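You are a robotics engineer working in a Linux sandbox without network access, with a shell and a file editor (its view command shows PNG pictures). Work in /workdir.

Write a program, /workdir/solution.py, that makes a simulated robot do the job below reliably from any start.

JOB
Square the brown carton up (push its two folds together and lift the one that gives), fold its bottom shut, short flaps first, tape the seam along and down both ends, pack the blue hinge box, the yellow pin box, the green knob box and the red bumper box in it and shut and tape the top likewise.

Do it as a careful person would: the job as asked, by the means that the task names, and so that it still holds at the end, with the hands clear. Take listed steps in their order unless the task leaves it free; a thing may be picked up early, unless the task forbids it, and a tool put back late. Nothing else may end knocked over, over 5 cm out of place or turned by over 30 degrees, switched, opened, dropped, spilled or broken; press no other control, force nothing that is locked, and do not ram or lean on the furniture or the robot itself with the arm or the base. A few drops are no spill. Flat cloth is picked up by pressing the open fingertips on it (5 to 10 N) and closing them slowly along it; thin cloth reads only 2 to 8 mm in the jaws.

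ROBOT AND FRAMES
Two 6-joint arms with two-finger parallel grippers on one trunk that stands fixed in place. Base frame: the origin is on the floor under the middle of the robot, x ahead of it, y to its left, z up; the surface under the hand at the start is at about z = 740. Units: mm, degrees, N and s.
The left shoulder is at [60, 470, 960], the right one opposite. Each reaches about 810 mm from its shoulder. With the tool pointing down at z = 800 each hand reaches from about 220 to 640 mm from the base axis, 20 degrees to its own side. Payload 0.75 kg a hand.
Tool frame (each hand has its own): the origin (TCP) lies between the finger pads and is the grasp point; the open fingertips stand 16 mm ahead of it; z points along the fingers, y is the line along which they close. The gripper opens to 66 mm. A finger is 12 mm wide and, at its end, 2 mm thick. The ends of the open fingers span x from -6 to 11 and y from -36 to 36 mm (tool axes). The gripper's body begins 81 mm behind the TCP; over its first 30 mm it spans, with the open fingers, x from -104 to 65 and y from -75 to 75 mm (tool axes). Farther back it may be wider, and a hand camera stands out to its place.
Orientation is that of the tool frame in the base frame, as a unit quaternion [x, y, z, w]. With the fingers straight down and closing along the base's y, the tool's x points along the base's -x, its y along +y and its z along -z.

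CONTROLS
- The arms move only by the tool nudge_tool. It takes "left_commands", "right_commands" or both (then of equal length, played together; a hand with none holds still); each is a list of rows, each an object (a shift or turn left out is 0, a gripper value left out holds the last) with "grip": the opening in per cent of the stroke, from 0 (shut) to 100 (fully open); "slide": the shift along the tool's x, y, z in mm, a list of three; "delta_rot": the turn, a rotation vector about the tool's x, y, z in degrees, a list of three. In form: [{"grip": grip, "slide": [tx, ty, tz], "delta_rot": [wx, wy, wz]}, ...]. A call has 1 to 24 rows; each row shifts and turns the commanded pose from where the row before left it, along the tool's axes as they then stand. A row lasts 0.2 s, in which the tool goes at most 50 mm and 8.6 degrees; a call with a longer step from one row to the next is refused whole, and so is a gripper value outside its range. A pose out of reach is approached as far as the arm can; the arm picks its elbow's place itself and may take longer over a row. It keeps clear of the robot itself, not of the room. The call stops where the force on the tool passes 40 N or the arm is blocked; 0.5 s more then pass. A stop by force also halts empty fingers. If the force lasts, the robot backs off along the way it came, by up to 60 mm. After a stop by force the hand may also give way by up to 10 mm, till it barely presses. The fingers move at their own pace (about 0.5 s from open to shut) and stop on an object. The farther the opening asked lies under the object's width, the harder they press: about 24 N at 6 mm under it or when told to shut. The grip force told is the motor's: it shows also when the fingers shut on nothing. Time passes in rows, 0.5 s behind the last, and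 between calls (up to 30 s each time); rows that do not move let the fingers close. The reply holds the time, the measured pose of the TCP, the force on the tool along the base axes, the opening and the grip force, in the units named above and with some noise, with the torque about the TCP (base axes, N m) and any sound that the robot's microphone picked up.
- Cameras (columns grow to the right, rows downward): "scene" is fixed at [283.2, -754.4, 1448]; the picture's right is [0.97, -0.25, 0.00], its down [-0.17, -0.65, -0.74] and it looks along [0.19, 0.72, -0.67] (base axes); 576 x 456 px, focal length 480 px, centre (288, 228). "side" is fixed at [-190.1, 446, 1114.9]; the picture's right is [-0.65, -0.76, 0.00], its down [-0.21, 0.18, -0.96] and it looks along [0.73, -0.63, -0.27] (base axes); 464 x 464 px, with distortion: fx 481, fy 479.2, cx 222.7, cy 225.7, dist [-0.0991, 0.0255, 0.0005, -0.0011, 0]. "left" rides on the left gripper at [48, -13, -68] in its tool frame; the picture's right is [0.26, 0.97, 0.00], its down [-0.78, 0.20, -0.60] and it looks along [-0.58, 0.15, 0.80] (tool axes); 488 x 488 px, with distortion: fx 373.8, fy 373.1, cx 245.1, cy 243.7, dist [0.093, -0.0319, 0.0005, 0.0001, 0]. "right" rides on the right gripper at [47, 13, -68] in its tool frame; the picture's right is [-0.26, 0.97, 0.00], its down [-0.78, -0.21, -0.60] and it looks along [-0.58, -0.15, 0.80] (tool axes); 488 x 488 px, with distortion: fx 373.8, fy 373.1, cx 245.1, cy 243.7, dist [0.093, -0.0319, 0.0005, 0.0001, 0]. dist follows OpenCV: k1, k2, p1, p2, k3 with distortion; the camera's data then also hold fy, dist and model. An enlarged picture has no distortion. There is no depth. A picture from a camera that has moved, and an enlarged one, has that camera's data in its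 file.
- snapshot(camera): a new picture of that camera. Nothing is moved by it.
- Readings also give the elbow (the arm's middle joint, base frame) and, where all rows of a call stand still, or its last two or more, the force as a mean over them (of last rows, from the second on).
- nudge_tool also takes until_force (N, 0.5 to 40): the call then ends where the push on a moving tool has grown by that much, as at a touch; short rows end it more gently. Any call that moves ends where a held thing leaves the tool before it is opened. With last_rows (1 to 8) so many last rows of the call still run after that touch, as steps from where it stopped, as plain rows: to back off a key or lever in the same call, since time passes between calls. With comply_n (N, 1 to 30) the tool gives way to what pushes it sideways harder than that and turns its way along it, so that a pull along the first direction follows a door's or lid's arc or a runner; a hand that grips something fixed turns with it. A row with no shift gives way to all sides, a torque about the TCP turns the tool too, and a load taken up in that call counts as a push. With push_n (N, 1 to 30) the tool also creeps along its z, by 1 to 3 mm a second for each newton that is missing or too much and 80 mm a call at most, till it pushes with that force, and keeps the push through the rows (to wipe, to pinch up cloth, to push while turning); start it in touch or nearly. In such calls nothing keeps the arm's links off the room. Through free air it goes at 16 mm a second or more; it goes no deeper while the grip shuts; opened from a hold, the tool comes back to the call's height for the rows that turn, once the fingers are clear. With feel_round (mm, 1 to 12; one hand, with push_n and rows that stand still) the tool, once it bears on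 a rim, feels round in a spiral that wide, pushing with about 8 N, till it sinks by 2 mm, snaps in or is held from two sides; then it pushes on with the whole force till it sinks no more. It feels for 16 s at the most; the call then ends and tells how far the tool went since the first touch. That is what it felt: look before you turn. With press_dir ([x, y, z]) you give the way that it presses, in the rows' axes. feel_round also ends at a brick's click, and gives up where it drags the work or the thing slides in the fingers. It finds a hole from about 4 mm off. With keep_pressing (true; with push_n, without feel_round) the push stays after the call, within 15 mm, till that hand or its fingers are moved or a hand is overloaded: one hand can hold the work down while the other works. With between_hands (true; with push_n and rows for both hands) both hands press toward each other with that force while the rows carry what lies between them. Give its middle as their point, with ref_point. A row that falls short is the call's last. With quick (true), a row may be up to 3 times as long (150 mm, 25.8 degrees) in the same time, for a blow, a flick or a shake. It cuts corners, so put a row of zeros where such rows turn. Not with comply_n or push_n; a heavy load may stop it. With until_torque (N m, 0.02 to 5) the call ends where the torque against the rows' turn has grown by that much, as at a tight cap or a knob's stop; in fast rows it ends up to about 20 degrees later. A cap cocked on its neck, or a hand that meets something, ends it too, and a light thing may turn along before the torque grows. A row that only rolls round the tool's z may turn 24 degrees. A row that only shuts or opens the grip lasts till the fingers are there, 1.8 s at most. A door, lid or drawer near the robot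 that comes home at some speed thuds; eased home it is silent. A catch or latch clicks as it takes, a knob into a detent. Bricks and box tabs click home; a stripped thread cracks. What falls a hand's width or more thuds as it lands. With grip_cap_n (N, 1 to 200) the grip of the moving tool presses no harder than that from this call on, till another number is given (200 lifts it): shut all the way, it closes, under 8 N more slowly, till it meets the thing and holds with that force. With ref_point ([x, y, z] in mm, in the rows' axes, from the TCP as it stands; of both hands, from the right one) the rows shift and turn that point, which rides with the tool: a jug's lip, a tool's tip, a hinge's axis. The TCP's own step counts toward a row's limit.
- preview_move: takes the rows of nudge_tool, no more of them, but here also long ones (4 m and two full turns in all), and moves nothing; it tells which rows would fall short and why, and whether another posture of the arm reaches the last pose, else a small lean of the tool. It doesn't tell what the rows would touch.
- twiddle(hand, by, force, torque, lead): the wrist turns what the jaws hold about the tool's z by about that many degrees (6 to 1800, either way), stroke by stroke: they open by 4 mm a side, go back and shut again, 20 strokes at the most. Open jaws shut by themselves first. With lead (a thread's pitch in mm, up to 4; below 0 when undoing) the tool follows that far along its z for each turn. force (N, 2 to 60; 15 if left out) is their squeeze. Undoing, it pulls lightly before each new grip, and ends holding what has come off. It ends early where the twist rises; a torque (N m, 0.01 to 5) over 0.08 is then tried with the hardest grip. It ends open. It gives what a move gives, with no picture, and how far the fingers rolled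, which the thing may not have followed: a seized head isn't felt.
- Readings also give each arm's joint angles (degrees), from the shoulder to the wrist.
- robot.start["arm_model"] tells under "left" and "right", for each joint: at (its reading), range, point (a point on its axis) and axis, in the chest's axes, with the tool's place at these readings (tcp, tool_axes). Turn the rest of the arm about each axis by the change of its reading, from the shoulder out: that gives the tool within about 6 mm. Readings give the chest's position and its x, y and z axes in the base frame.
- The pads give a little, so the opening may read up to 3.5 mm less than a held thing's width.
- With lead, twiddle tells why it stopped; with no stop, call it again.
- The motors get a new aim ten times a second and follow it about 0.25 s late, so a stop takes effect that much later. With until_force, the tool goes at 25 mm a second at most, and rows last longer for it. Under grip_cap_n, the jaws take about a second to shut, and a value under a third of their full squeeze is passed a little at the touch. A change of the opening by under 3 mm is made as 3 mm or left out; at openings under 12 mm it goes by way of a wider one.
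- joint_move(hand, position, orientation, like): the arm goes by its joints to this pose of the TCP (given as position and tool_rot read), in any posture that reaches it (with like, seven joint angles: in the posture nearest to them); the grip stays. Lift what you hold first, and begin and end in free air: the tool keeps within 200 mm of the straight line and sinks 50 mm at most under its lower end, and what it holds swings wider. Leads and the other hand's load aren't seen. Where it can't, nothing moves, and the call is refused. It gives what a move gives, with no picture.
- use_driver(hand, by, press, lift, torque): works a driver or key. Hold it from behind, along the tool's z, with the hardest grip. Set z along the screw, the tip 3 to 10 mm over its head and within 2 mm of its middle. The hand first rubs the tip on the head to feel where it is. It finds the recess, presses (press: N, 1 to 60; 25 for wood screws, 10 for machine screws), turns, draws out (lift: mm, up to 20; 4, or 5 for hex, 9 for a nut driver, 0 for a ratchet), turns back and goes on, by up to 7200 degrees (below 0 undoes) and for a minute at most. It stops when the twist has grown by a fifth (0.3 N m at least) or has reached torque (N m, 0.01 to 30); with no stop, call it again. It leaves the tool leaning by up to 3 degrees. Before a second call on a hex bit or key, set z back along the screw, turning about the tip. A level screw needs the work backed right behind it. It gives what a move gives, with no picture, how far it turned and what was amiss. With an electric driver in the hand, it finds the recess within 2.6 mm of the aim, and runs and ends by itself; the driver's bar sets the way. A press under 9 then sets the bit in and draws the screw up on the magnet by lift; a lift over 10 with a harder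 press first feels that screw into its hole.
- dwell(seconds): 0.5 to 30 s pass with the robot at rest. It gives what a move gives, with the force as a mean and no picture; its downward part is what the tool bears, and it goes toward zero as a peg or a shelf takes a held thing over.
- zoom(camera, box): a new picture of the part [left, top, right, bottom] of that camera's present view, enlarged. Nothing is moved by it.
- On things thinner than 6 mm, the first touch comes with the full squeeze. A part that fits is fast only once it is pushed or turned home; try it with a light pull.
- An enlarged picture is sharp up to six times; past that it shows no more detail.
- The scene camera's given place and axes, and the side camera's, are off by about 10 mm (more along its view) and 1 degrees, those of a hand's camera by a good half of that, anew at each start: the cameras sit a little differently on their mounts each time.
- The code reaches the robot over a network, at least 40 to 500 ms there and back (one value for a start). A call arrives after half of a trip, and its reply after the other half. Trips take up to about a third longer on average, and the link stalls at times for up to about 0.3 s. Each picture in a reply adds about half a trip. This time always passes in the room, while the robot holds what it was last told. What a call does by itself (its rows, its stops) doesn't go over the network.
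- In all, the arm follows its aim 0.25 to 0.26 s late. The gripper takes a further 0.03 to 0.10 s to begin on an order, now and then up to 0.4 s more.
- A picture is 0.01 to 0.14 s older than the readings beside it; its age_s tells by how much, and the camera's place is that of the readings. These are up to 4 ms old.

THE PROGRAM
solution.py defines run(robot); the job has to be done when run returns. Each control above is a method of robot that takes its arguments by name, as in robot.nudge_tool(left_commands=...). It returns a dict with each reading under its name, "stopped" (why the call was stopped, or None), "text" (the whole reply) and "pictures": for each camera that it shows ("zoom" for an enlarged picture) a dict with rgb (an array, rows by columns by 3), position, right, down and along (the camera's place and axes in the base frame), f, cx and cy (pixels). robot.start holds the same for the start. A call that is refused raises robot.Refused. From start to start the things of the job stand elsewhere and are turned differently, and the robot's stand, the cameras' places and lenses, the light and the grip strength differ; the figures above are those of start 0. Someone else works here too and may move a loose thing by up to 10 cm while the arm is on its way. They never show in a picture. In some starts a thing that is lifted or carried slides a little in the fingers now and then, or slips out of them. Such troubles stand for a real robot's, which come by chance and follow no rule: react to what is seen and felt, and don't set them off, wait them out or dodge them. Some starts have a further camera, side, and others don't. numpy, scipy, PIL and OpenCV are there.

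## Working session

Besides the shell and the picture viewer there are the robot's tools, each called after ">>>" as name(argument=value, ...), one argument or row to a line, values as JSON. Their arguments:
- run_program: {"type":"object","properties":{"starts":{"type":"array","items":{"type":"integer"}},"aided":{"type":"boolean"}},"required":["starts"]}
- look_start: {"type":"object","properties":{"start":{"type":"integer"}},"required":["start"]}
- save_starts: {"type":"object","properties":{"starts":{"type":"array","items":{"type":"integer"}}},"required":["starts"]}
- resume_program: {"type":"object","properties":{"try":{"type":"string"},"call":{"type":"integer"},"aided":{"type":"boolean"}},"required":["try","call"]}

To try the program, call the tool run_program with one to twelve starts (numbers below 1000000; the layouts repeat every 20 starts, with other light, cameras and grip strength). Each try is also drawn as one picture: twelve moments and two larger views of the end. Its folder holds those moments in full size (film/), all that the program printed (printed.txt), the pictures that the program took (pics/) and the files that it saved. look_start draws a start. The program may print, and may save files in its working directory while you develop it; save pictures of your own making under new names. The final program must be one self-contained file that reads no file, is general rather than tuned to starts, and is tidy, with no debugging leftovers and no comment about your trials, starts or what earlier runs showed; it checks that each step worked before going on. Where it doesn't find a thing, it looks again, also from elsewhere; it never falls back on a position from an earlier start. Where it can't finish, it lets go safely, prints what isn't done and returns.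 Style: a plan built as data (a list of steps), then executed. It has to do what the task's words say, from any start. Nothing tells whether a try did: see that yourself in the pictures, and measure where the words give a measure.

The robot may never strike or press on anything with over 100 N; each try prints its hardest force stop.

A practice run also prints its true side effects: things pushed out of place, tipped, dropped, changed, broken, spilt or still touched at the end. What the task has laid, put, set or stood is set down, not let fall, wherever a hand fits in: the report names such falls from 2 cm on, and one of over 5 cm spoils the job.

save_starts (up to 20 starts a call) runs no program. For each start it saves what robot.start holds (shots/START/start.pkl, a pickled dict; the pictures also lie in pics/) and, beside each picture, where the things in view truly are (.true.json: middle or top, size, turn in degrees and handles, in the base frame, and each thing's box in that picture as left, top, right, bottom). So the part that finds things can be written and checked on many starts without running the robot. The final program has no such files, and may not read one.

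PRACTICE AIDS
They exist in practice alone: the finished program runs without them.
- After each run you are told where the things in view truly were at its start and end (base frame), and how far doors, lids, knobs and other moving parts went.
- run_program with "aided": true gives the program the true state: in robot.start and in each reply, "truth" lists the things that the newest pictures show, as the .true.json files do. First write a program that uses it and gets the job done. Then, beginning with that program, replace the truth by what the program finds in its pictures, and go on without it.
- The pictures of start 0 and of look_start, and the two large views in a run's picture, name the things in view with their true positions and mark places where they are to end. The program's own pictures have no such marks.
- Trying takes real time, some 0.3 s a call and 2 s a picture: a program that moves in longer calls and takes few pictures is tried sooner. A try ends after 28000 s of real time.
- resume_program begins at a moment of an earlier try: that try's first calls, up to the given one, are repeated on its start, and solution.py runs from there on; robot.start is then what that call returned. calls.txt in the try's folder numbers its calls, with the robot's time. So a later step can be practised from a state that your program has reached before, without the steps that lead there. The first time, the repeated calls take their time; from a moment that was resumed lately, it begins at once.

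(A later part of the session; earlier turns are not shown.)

```bash
cd /workdir; cat runs/063_start17/printed.txt
```

```text
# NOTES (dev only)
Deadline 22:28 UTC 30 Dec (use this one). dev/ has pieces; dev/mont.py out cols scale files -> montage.
     hold [-44.2 -20.5   1. ] phi 46.2 twist 0.4 inU [-215.2    7.7  -18.1] lean -0.8 side 1.9 
#120 wall R e[2,-4,-2] f[-12,4,11] w25.3 | [314,-248,881] y-49.0 t90      hold [-49.8 -20.    1.8] phi 47.6 twist -10.9 inU [-130.7    2.6   -9.6] lean -14.5 side 1.0 
#121 wall R e[0,-3,-7] f[-9,4,8] w25.5 | [312,-246,883] y-50.0 t90      hold [-49.9 -19.9   1.3] phi 48.0 twist -11.3 inU [-125.6    7.1   14.7] lean -15.3 side 1.9 
#122 wall R e[-1,-2,-5] f[-7,5,6] w25.6 | [312,-246,883] y-50.0 t90      hold [-49.6 -19.4   1.5] phi 48.2 twist -11.4 inU [-124.1    7.5   43.7] lean -15.3 side 1.9 
#123 edge R e[3,-8,-20] f[-5,2,6] w21.7 | [318,-253,876] y-50.0 t90      hold [-52.5 -20.5  -1.3] phi 44.7 twist -0.8 inU [-133.9   10.5   32.3] lean -8.5 side 1.5 
   #124 heard rip, rip
#124 top R e[4,-13,-20] f[-6,3,8] w25.2 | [279,-233,878] y-61.0 t90      hold [-54.5 -20.1   0.6] phi 52.1 twist -11.3 inU [-112.9   35.7   23.9] lean 3.7 side 8.4 
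CHECKPOINT t 126
#128 free R e[-1,-4,-21] f[-8,-2,10] w21.8 | [264,-198,876] y-53.0 t90 bb66 fb69 lb89 rb89     hold [-56.2 -21.2  -2.3] phi 45.9 twist -0.9 inU [-64.4  16.7  27.8] lean -8.0 side 2.9 
#131 pin L e[4,-3,30] f[-2,2,-21] w0.0 R e[-3,-1,-21] f[-4,-1,7] w21.7 | [309,-114,876] y-99.0 t90 bb70 fb58 lb89 rb89     hold [-57.8 -20.5  -0.3] phi 66.6 twist -0.3 inU [-59.   85.   43.9] lean -9.0 side 23.7 
     K [ 394.3 -130.2  876.3] yaw 81.2 Z [  -0.    0. -100.] th 88.0
#132 top R e[6,-12,-20] f[-7,3,7] w22.6 | [308,-114,876] y-99.0 t90 bb70 fb58 lb89 rb89     hold [-58.2 -20.6   1. ] phi 71.2 twist -3.8 inU [-10.9  98.4  45.5] lean -3.2 side 28.0 
#133 top R e[5,-7,-27] f[-4,2,6] w24.8 | [273,-81,876] y-116.0 t90 fb52     hold [-58.8 -21.9   2.4] phi 78.7 twist -11.5 inU [ 53.  120.5  56.2] lean 11.8 side 35.9 
CHECKPOINT e 134
#136 edge R e[22,-10,4] f[-5,2,-2] w22.8 | [246,-62,872] y-121.0 t89 bt-9 fb60 ft18     hold [-66.7 -19.4   3.6] phi 61.0 twist -4.0 inU [81.7 48.6 74.3] lean 70.4 side 17.1 
#137 wall R e[20,-10,-2] f[1,0,3] w21.8 | [253,-66,874] y-121.0 t89 fb59 ft13     hold [-68.8 -19.7   3.8] phi 56.2 twist 0.7 inU [70.2 38.  81. ] lean 75.1 side 13.5 
#138 wall R e[26,-12,5] f[-1,0,-1] w21.8 | [252,-65,874] y-121.0 t89 bt-6 fb73 ft14     hold [-68.  -19.7   3. ] phi 56.0 twist -0.2 inU [62.8 35.4 64.9] lean 76.9 side 13.5 
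#139 wall R e[25,-10,9] f[0,0,-6] w23.4 | [255,-67,875] y-121.0 t90 fb78 ft12     hold [-69.3 -18.2   3.3] phi 56.8 twist -6.8 inU [55.7 34.8 64.9] lean 85.0 side 13.2 
CHECKPOINT d 140
#141 cut R e[19,-8,9] f[0,0,-6] w25.3 | [256,-67,875] y-121.0 t90 fb68 ft11     hold [-69.4 -19.1   3.7] phi 59.2 twist -12.3 inU [36.5 38.2 65.3] lean 75.1 side 13.1 
#142 cut R e[20,-8,10] f[1,1,-7] w26.8 | [259,-69,876] y-121.0 t90 fb54 ft9     hold [-69.1 -19.6   4.2] phi 61.3 twist -15.3 inU [22.2 41.6 65.3] lean 69.5 side 14.3 
#143 cut R e[19,-10,11] f[4,5,-11] w28.6 | [260,-70,876] y-121.0 t90 fb53 ft8     hold [-68.9 -19.8   4.3] phi 65.3 twist -18.5 inU [ 9.5 53.7 63.6] lean 64.0 side 17.1 
#144 off R e[36,-18,7] f[-6,9,-6] w34.6 | [241,-55,872] y-124.0 t89 bt-8 fb53 ft18     hold [-72.5 -21.2   4.1] phi 77.7 twist -28.5 inU [60.  90.3 65.2] lean 63.4 side 28.5 
```

```bash
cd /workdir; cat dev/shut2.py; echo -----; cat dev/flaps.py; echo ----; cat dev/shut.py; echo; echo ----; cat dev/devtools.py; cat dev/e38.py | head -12
```

```text
def wedge(U,z,y=22,tilt=0): return U@fingertip(vec(0,y,z),down(-Y,90-tilt),Y)
def far_push(U,phi,F=0,gap=0,side=0,steep=0):
    p,n=on_flap(-Y,phi,np.interp(phi,(50,90),(72,55)),gap)
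    return (U@fingertip(p+X*55,down(-X*0.9+Y,np.interp(phi,(0,90),(33,42))),Z)).pushing(U.R@(-F*on_flap(-Y,min(90,phi+steep),0)[1]+side*Y))
def near_push(U,phi,F=0,gap=0):
    p,n=on_flap(Y,phi,np.interp(phi,(35,90),(75,53)),gap)
    return (U@fingertip(p-X*45,-Z,X,-1)).pushing(-F*U.R@on_flap(Y,min(90,phi+18),0)[1])
def fork(U,phi,r=38):
    p,n=on_flap(Y,phi,r,-2)
    return U@fingertip(p-X*45,vec(0,sin(phi),-cos(phi)),X)
def say(rig,tag,U,hands=HANDS):
    tell(rig,tag,hands); K=upright(true_carton(rig)[0])
    if 'dry' not in globals(): print('      ',*[f"{h[0]} {K.inv()(rig.pose(h)((3,0,16))).round()} f{(K.R.T@force(rig,h)).round()}" for h in hands],'K',U.inv()(K.p),'%.1f'%wrap(K.yaw-U.yaw),true_carton(rig)[1])

def fold(rig,hand,U,out,push,upto,F=7.,tipat=(3,0,16),other=None,phi=0.):
    for i in range(8):
        goal=min(phi+15,upto+4)
        path=[push(f,F*min(1,f/10)) for f in np.linspace(phi,goal,4)[1:]]
        paths={hand:path}
        if other: paths[other[0]]=[other[1](p.force) for p in path]
        rig.move_both(paths,step=7)
        p=U.inv()(rig.pose(hand)(tipat)); now=atan2(86.7+2-p@out,p[2]-50.6)
        if 'dry' in globals(): now=goal
        else: print(f'     fold goal {goal:.0f} now {now:.0f} r {np.hypot(86.7-p@out,p[2]-50.6):.0f} F {F:.1f}',end=' '); print(*[f"{''.join(w[0] for w in n.split()[:2])}{t['now']:.0f}" for n,t in sorted(things(rig).items()) if 'now' in t and 'flap' in n and 2<abs(t['now'])],U.inv()(true_carton(rig)[0].p))
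        if now>=upto-3: return now
        F=float(np.clip(F+np.clip((goal-now-2)*0.15,-1,1.5),4,13))
        phi=max(now,0)
    raise Failed('flap')
def shut1(rig,entry=56):
    U=upright(true_carton(rig)[0]); furnish(rig,U); rig.grip('right',36); rig.grip('left',0)
    N=[far_push(U,0,0,25)]+[far_push(U,f,6*min(1,f/15)) for f in np.linspace(0,90,13)]
    rig.travel('left',*N); rig.travel('right',wedge(U,175,6,4),wedge(U,20))
    rig.move('right',wedge(U,90,10,4)); rig.move('right',wedge(U,entry,11,4),step=10); rig.grip('right',66); say(rig,'in',U)
    rig.move('right',wedge(U,42,11,4).pushing(-3*Z),wedge(U,33,11,4).pushing(-3*Z),step=5); say(rig,'down',U); rig.grip('right',rig.width('right')+3); say(rig,'wedge',U); checkpoint(rig,'w')
    return U
def shut(rig,U):
    rig.move('left',far_push(U,0),step=8)
    phi=fold(rig,'left',U,-Y,lambda f,F:far_push(U,f,F),48)
    rig.move('left',far_push(U,phi,5,steep=20),step=5); say(rig,'rest',U)
    rig.grip('right',40); rig.move('right',wedge(U,45,14,4),wedge(U,175,14,4),step=15); say(rig,'out',U)
    fold(rig,'left',U,-Y,lambda f,F:far_push(U,f,F,steep=20),86,8,phi=phi)
    rig.move('left',far_push(U,90,14),step=6); say(rig,'flat',U); checkpoint(rig,'f')

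VEE=axes((-0.71,0.36,-0.6),y=vec(0,0.857,0.515))
def far_push(U,phi,F=0,gap=0,side=0,steep=0):
    p,n=on_flap(-Y,phi,np.interp(phi,(45,90),(72,56)),gap)
    return (U@Pose(p+X*55-VEE@vec(3,34,16),VEE)).pushing(U.R@(-F*on_flap(-Y,min(90,phi+steep),0)[1]+side*Y))
def brief(rig,U):
    if 'dry' not in globals(): print(*[f"{''.join(w[0] for w in n.split()[:2])}{t['now']:.0f}" for n,t in sorted(things(rig).items()) if 'now' in t and 'flap' in n and 2<abs(t['now'])],U.inv()(true_carton(rig)[0].p))
def shut(rig,U):
    rig.grip('left',66); N=[far_push(U,0,0,25)]+[far_push(U,f) for f in np.linspace(0,90,7)]
    rig.travel('left',*N); rig.move('left',far_push(U,0),step=8)
    phi=fold(rig,'left',U,-Y,lambda f,F:far_push(U,f,F),48,tipat=(3,34,16))
    rig.move('left',far_push(U,phi,5,steep=20),step=5)
    rig.grip('right',40); rig.move('right',wedge(U,45,14,4),wedge(U,175,14,4),step=15); say(rig,'out',U)
    fold(rig,'left',U,-Y,lambda f,F:far_push(U,f,F,steep=20),82,8,phi=phi,tipat=(3,34,16))
    rig.move('left',far_push(U,90,11,0,1),step=6); say(rig,'flat',U); checkpoint(rig,'f')
def near(rig,U):
    def felt():
        dy=U.inv()(rig.pose('left')((3,-34,16)))[1]+90.5
        print('   felt %.1f'%dy,end=' '); return U+U.R[:,1]*dy
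    V=felt()
    furnish(rig,V-Z*42,(126,91,95)); rig.blocks['flap']=(V+V.R@vec(0,87,90),vec(120,3,46))
    F=[near_push(V,0,0,22)+Z*50,near_push(V,0,0,22)]+[near_push(V,f) for f in np.linspace(0,90,7)]
    rig.grip('right',66); rig.travel('right',*F); rig.move('right',*F[1:3],step=10)
    phi,force=0,6.
    for i in range(12):
        goal=min(phi+15,90); path=[near_push(V,f,force*min(1,f/10)) for f in np.linspace(phi,goal,4)[1:]]
        rig.move_both({'right':path,'left':[far_push(U,90,11,0,1.5-p.force@U.R[:,1]) for p in path]},step=7)
        V=felt(); p=V.inv()(rig.pose('right')((3,-34,16))); phi=atan2(88.7-p[1],p[2]-50.6)
        if 'dry' in globals(): phi=goal
        print(f'goal {goal:.0f} now {phi:.0f} r {np.hypot(86.7-p[1],p[2]-50.6):.0f} F {force:.1f}',end=' '); brief(rig,U)
        if phi>=80: break
        force=float(np.clip(force+np.clip((goal-phi-3)*0.1,-1,1),5,11)); phi=max(phi,0)
    rig.move_both({'right':[near_push(V,90,16)],'left':[far_push(U,90,8,0,1)]},step=5); say(rig,'near',U); V=felt()
    del rig.blocks['flap']
    rig.move('left',far_push(V,90),far_push(V,90,0,25)-V.R[:,1]*20,far_push(V,90,0,60)-V.R[:,1]*20,step=10); say(rig,'free',U)
    rig.travel('left',hold(V,90,35),hold(V,85)); rig.move('left',hold(V,85,8),hold(V,85),hold(V,85,0,16),step=6)
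    rig.move('right',near_push(V,90),near_push(V,90,0,50),step=10); say(rig,'held',U); say_carton(rig)
-----
def fingertip(p,z,x,finger=0,width=66):
    R=axes(z,x=x); return Pose(p-R@vec(3,finger*(width/2+1),16),R)
def on_flap(out,phi,r,gap=0):
    n=out*cos(phi)+Z*sin(phi); long=abs(out[1])>0.5
    return out*(86.7 if long else 121.7)+Z*(50.6 if long else 47)+r*(Z*cos(phi)-out*sin(phi))+(2+gap)*n,n
def down(heading,pitch): return unit(heading)*cos(pitch)-Z*sin(pitch)
def short_push(U,s,phi,F=0,gap=0):
    p,n=on_flap(s*X,phi,np.interp(phi,(0,90),(65,55)),gap)
    return (U@fingertip(p,down(-s*X,np.interp(phi,(0,135),(40,64))),Z)).pushing(-F*U.R@n)
def far_push(U,phi,F=0,gap=0,side=0):
    p,n=on_flap(-Y,phi,66,gap)
    return (U@fingertip(p+X*60,down(-X*0.8+Y,np.interp(phi,(0,90),(35,45))),Z)).pushing(U.R@(-F*n+side*Y))
def near_push(U,phi,F=0,gap=0):
    p,n=on_flap(Y,phi,np.interp(phi,(30,90),(64,53)),gap)
    return (U@fingertip(p-X*45,-Z,X,-1)).pushing(-F*U.R@n)
def wedge(U,z,tw=10): return U@fingertip(vec(0,31,47+z),down(-Y,84),rz(tw)@-Y)
def hold(U,x,z=0,F=0,pitch=40): return (U@fingertip(vec(x,0,52.5+z),down(-X,pitch),Z)).pushing(-F*Z)
def pin(U,z=0,F=0,fx=0): return (U@fingertip(vec(10,-66,52.5+z),down(-X*cos(65)+Y*sin(65),33),Z)).pushing(U.R@vec(fx,0,-F))
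def grasp_ends(U,s,z,gap=0,F=0,pitch=55): return (U@fingertip(vec(s*(128+gap),0,z),down(-s*X,pitch),-Z)).pushing(-s*F*U.R[:,0])
SIDE={'left':1,'right':-1}
def furnish(rig,U=None,half=(126,91,136)):
    rig.blocks.update(table=span((255,-900,0),(1100,400,740)),platform=span((-400,-330,0),(185,330,840)),leaflet=(Pose((615,-230,740),ry(18))+ry(18)@vec(60,0,140),vec(60,240,145)),
      gun=span((300,-650,740),(640,-470,800)),boxes=span((350,10,740),(530,240,792)))
    if U is not None: rig.blocks['carton']=(U,vec(*half))
def shift(rig,U,V,z=20,lift=8,F=5):
    path=[U+Z*lift]+[U.toward(V,a)+Z*lift for a in np.linspace(0,1,7)[1:]]
    for h,s in SIDE.items():
        rig.grip(h,66); rig.travel(h,grasp_ends(U,s,z,30),*[grasp_ends(k,s,z) for k in path])
    tell(rig,'ready',HANDS)
    rig.move_both({h:[grasp_ends(U,s,z,3),grasp_ends(U,s,z,0,F)] for h,s in SIDE.items()},step=6); say_carton(rig)
    rig.move_both({h:[grasp_ends(k,s,z,0,F) for k in path[:2]] for h,s in SIDE.items()},step=12,swing=4); say_carton(rig)
    rig.move_both({h:[grasp_ends(k,s,z,0,F) for k in path[2:]+[V]] for h,s in SIDE.items()},step=12,swing=4); tell(rig,'put',HANDS)
    rig.move_both({h:[grasp_ends(V,s,z),grasp_ends(V,s,z,30)] for h,s in SIDE.items()},step=5)
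----
def shorts(rig):
    U=upright(true_carton(rig)[0]); furnish(rig,U)
    for h in HANDS: rig.grip(h,0)
    P={h:[short_push(U,s,0,0,25)]+[short_push(U,s,f,4*min(1,f/50)) for f in np.linspace(0,124,14)] for h,s in SIDE.items()}
    for h in HANDS: rig.travel(h,*P[h])
    rig.move_both(P,step=8); rig.wait(4); tell(rig,'short',HANDS)
    rig.move_both({h:[short_push(U,s,f) for f in (105,85,60)]+[short_push(U,s,60).back(90)] for h,s in SIDE.items()},step=12); tell(rig,'',HANDS)
def shut(rig):
    U=upright(true_carton(rig)[0]); furnish(rig,U); rig.grip('right',58); rig.grip('left',0)
    N=[far_push(U,0,0,25)]+[far_push(U,f,7*min(1,f/12)) for f in np.linspace(0,90,13)]
    tw=max((0,5,-5,10,-10,15,-15),key=lambda t:min(6,rig.arms['right'].room([wedge(U,130,t),wedge(U,-19,t)]))); W=lambda z:wedge(U,z,tw); print('twist',tw)
    rig.travel('left',*N); rig.travel('right',W(130),W(-19))
    rig.move('right',W(35)); rig.move('right',W(5),W(-19).pushing(-5*Z),step=5); tell(rig,'wedge',HANDS)
    rig.move('left',*N[1:],far_push(U,90,12),step=6); tell(rig,'far',HANDS)
    rig.move('right',W(20),W(130),step=15); tell(rig,'',HANDS)
    V=upright(true_carton(rig)[0])
    furnish(rig,V-Z*42,(126,91,95)); rig.blocks['flap']=(V+V.R@vec(0,87,90),vec(120,3,46))
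    A=np.linspace(0,90,13); F=[near_push(V,0,0,20)+Z*60,near_push(V,0,0,20)]+[near_push(V,f,7*min(1,f/12)) for f in A]+[near_push(V,90,14)]
    B=[far_push(U,90,20,0,-0.7*min(0,f.force@V.R[:,1])) for f in F]
    rig.grip('right',66); rig.travel('right',*F); rig.move('left',B[0],step=5)
    rig.move_both({'right':F[1:7],'left':B[1:7]},step=7); tell(rig,'near30',HANDS)
    rig.move_both({'right':F[7:],'left':B[7:]},step=7); tell(rig,'near',HANDS); print(V.inv()(F[-1](vec(3,0,16))))
    del rig.blocks['flap']
    rig.move('left',far_push(U,90),far_push(U,90,0,30).back(30),step=8); rig.grip('left',66)
    U=upright(true_carton(rig)[0])
    rig.travel('left',hold(U,90,35),hold(U,85)); rig.move('left',hold(U,85,8),hold(U,85),hold(U,85,0,16),step=6)
    rig.move('right',near_push(V,90),near_push(V,90,0,50),step=10); tell(rig,'held',HANDS); say_carton(rig)
def pinch(U,z=0,cam=1): return U@Pose((0,86.7,128+z),axes(-Z,x=cam*X))
def drag(rig,U,V):
    furnish(rig,U); path=[U.toward(V,a) for a in np.linspace(0,1,7)]
    cam=max((1,-1),key=lambda c:rig.arms['right'].room([pinch(k,0,c) for k in path]))
    rig.grip('right',40); rig.travel('right',pinch(U,60,cam),*[pinch(k,0,cam) for k in path])
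    rig.move('right',pinch(U,0,cam),step=12); print('grip',rig.grip('right',0,grip_cap_n=14)); say_carton(rig)
    rig.move('right',*[pinch(k,2,cam) for k in path],pinch(V,0,cam),step=10,swing=4); tell(rig,'dragged'); say_carton(rig)
    rig.grip('right',40,grip_cap_n=200); rig.move('right',pinch(V,60,cam),step=15); say_carton(rig)

----

# ---- development helpers
import os,pickle,hashlib,time
from PIL import Image
np.set_printoptions(precision=1,suppress=True,linewidth=200)
def start_key(robot):
    m=robot.start['pictures']['scene']['position'] if 'scene' in robot.start.get('pictures',{}) else None
    return None if m is None else '_'.join(str(int(round(v))) for v in m)
def save_view(v,name):
    Image.fromarray(v.rgb).save(name+'.png'); pickle.dump(v.__dict__|{'given':(v.given.p,v.given.R),'pose':(v.pose.p,v.pose.R)},open(name+'.pkl','wb'))
def load_view(f):
    d=pickle.load(open(f,'rb')); v=View.__new__(View); v.__dict__.update(d); v.given=Pose(*d['given']); v.pose=Pose(*d['pose']); return v
class Counting:
    def __init__(s,robot,n=0): s._r=robot; s.n=n; s.start=robot.start; s.Refused=robot.Refused; s.truth=robot.start.get('truth')
    def __getattr__(s,name):
        f=getattr(s._r,name)
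        def g(**kw):
            s.n+=1; r=f(**kw)
            if r.get('truth'): s.truth=r['truth']
            if r.get('stopped'): print(f'   #{s.n} stopped:',r['stopped'])
            for k in r:
                if 'sound' in k or 'heard' in k: print(f'   #{s.n}',k,r[k])
            odd=[l for l in r.get('text','').splitlines() if not l.startswith(('clock','left','right','chest','heard','truth')) and name in('nudge_tool','joint_move')]
            if odd and not r.get('stopped'): print(f'   #{s.n} text:',str(odd)[:400])
            return r
        return g
def start_no(): return os.getcwd().split('start')[-1].split('_')[0]
def dev_rig(robot):
    rig=Rig(Counting(robot)); f=f'/workdir/cal/{start_no()}.pk'
    for h in HANDS: rig.jump(h,PARKED[h])
    if os.path.exists(f):
        for h,(z,p,R) in pickle.load(open(f,'rb')).items(): rig.arms[h].zero=z; rig.arms[h].mount=Pose(p,R)
    else:
        views=survey(rig); print(fit_joint_zeros(rig,views)); os.makedirs('/workdir/cal',exist_ok=True)
        for i,v in enumerate(views): save_view(v,f'/workdir/cal/{start_no()}_{i:02d}')
        pickle.dump({h:(a.zero,a.mount.p,a.mount.R) for h,a in rig.arms.items()},open(f,'wb'))
    return rig
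class _P(pickle.Pickler):
    def persistent_id(s,o):
        if isinstance(o,type) and globals().get(o.__name__) is o and o.__name__ not in('Rotation',): return 'c:'+o.__name__
        if isinstance(o,Counting): return 'robot'
def checkpoint(obj,name):
    rig=obj if isinstance(obj,Rig) else obj.rig
    rig.wait()
    with open(name+'.ck','wb') as f: pickle.dump(rig.robot.n,f); _P(f).dump(obj)
    print('CHECKPOINT',name,rig.robot.n)
def restore(robot,path):
    with open('/workdir/runs/'+path+'.ck','rb') as f:
        c=Counting(robot,pickle.load(f))
        class U(pickle.Unpickler):
            def persistent_load(s,i): return c if i=='robot' else globals()[i[2:]]
        o=U(f).load(); rig=o if isinstance(o,Rig) else o.rig
        if not hasattr(rig,'held'): rig.held={h:[] for h in HANDS}; rig.blocks={}
        if not hasattr(rig,'point'): rig.point={h:np.zeros(3) for h in HANDS}
        return o
def things(rig): return {t['name'].replace('brown carton ','').replace('brown ',''):t for t in rig.robot.truth or []}
def tell(rig,tag='',hands=HANDS,more=()):
    T=things(rig); s=f'#{rig.robot.n} {tag}'
    for h in hands: s+=f" {h[0].upper()}{rig.pose(h).p.round().astype(int).tolist()} e{(rig.pose(h).p-rig.aimed(h).p).round().astype(int).tolist()} f{np.round(force(rig,h)).astype(int).tolist()} w{rig.width(h):.0f}"
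    for n in('carton',)+tuple(more):
        if n in T: t=T[n]; s+=f" | {n} {[int(v) for v in t['centre']]} y{t.get('yaw')} t{t.get('tilt')}"
    s+=' '+' '.join(f"{''.join(w[0] for w in n.split()[:2])}{t['now']:.0f}" for n,t in sorted(T.items()) if 'now' in t and n not in('back wall','left wall') and (abs(t['now'])>1))
    print(s.replace(', ',','))
    log(rig,tag)
LOG=[]
def log(rig,tag=''):
    LOG.append(dict(tag=tag,aim={h:rig.arms[h].joints(rig.sent[h],rig.aim[h]) for h in HANDS},nom=dict(rig.aim),trend=dict(rig.trend),q={h:rig.arms[h].read_joints(rig.reply) for h in HANDS},reply={k:v for k,v in rig.reply.items() if k not in('pictures','text')}))
    pickle.dump(LOG,open('log.pk','wb'))
def shot(rig,cam,name,at=None,size=250):
    if cam in HANDS and at is None: v=rig.look(cam); save_view(v,name); return v
    if at is None: p=rig.robot.snapshot(camera=cam)['pictures'][cam]
    else:
        v=rig.look(cam) if cam in HANDS else View(pickle.load(open(f'/workdir/shots/{int(start_no())%20}/start.pkl','rb'))['pictures'][cam],cam)
        u=v.pixels(vec(*at)); r=size*v.focal[0]/norm(vec(*at)-v.pose.p)
        H,W=v.rgb.shape[:2]
        p=rig.robot.zoom(camera=cam,box=[int(max(0,u[0]-r)),int(max(0,u[1]-r)),int(min(W,u[0]+r)),int(min(H,u[1]+r))])['pictures']['zoom']
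    v=View(p,cam); save_view(v,name); return v
def tip(p,R): return Pose(vec(*p)-R@vec(3,0,16),R)
def chisel(p,heading,pitch,width=66):
    d=unit(heading); z=d*cos(pitch)-Z*sin(pitch); R=axes(z,x=-X)
    s=np.sign(R[2,1]); 
    return Pose(vec(*p)-R@vec(3,-s*(width/2+1),16),R)
def lowtip(rig,h,width=66):
    P=rig.pose(h); s=np.sign(P.R[2,1]); return P(vec(3,-s*(width/2+1),16))
def gun_in_hand(rig,h='right'):
    t=things(rig)['red tape gun']; P=rig.pose(h).inv(); c=P(t['centre']); hd=P(t['handles'][0]); d=c-hd
    print('    gun in hand: centre',c,'handle',hd,'phi %.1f'%atan2(-d[0],d[2]),'world',t['centre'],t['yaw'],t['tilt'],t['foot_top_z'])
    return c,hd
def true_hold(rig,h='right'):
    t=things(rig)['red tape gun']; P=rig.pose(h).inv(); c=P(t['centre']); hd=P(t['handles'][0]); d=c-hd
    u=unit(d*[1,0,1]); v=Y*np.sign(d[1]); R=np.column_stack([u,v,np.cross(u,v)])
    R=R@rz(np.sign(d[1])*0+ (atan2(abs(d[1]),norm(d*[1,0,1]))-atan2(17,93.4)))
    return Pose(c,R)
ROLLER=vec(143.5,-46.5,0)
def gun_pose(p,t,lean):
    t=unit(t); u=-Z*cos(lean)-t*sin(lean); v=-t*cos(lean)+Z*sin(lean); R=np.column_stack([u,v,np.cross(u,v)])
    return Pose(vec(*p)-R@ROLLER,R)
def roller(rig,h='right'): return (rig.pose(h)@true_hold(rig,h))(ROLLER)
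def true_carton(rig,refresh=False):
    if refresh: rig.robot.snapshot(camera='scene'); rig.wait()
    T=things(rig); th=90.
    for n in('left wall','right wall'):
        if n in T: th=T[n]['now']
    if 'back wall' in T: th=180-T['back wall']['now']
    d=vec(-cos(th),sin(th),0); n=vec(sin(th),cos(th),0)
    W={'front':-85*d-Y*1.75,'back':85*d+Y*1.75,'left':120*X+1.75*n,'right':-120*X-1.75*n}
    A=[];B=[]
    for k,w in W.items():
        t=T.get('carton' if k=='front' else k+' wall')
        if t: A.append(w);B.append(t['centre'])
        for e,s in(('top',1),('bottom',-1)):
            t=T.get(f'{k} {e} flap')
            if t: A.append(w+Z*s*(50.6 if k in('front','back') else 47));B.append(t['pivot'])
    A=np.array(A);B=np.array(B); R=Rotation.align_vectors(B-B.mean(0),A-A.mean(0))[0].as_matrix()
    K=Pose(B.mean(0)-R@A.mean(0),R); return K,th
def say_carton(rig,tag=''):
    K,th=true_carton(rig); print('   ',tag,'K',K.p,'yaw %.1f'%K.yaw,'Z',K.R[:,2]*100,'th',th)
def upright(K):
    x=K.R[:,0]*np.sign(K.R[1,0]-0.5*K.R[0,0]); return Pose(K.p,axes(Z,x=x))
def span(lo,hi): return Pose((vec(*lo)+hi)/2),(vec(*hi)-lo)/2
def furnish(rig,U=None,half=(126,91,136)):
    rig.blocks.update(table=span((255,-900,0),(1100,400,740)),platform=span((-400,-330,0),(185,330,840)),leaflet=span((610,-480,740),(900,20,1010)),
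      gun=span((300,-650,740),(640,-470,800)),boxes=span((350,10,740),(530,240,792)))
    if U is not None: rig.blocks['carton']=(U,vec(*half))
def force_from(arm,aim,q,trend):
    J=np.column_stack([arm.give(q+arm.zero,e) for e in np.eye(3)]); d=aim-q-arm.sag(q+arm.zero)-arm.FRICTION*trend
    w=1/(arm.FRICTION+0.1); return np.linalg.lstsq(J*w[:,None],d*w,rcond=None)[0]
def force(rig,h): a=rig.arms[h]; return force_from(a,a.joints(rig.sent[h],rig.aim[h]),a.read_joints(rig.reply),rig.trend[h])
DRYK=[None]
def run(robot):
    rig=restore(robot,'061_start17/a'); DRYK[0]=Pose((385,-198,876),rz(131)); U=upright(true_carton(rig)[0])
    H=gun_hold(-45); LASTHOLD[0]=H.inv()
    take_gun(rig,Pose((470,-550,769),rz(10)),U,H); shot(rig,'right','h0'); checkpoint(rig,'g')
    H=true_hold(rig); r=lambda *a:roll(rig,U,H,*a); L=-12
    A=rig.aimed('left')
    rig.move('right',r(-150,-58,L),r(-135.5,-58,L),step=8)
    rig.move_both({'right':[r(-135.5,-58,L,(6.5,0))],'left':[A.pushing(A.force-3*U.R[:,0])]},step=3); tell(rig,'wall',U=U)
    rig.move('right',r(-135.5,-30,L,(6.5,0)),step=6); tell(rig,'wall',U=U)
    rig.move('right',r(-135.5,-3,L,(6.5,0)),step=6); tell(rig,'wall',U=U)
    rig.move_both({'right':[r(-135.5,-3,L),r(-134,10,L),r(-122,14,L),r(-116,12,L,(2,-8))],'left':[A]*4},step=5); tell(rig,'edge',U=U)
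    rig.move('right',r(-50,12,L,(2,-8)),step=8); tell(rig,'top',U=U); shot(rig,'right','h1'); checkpoint(rig,'t')
```

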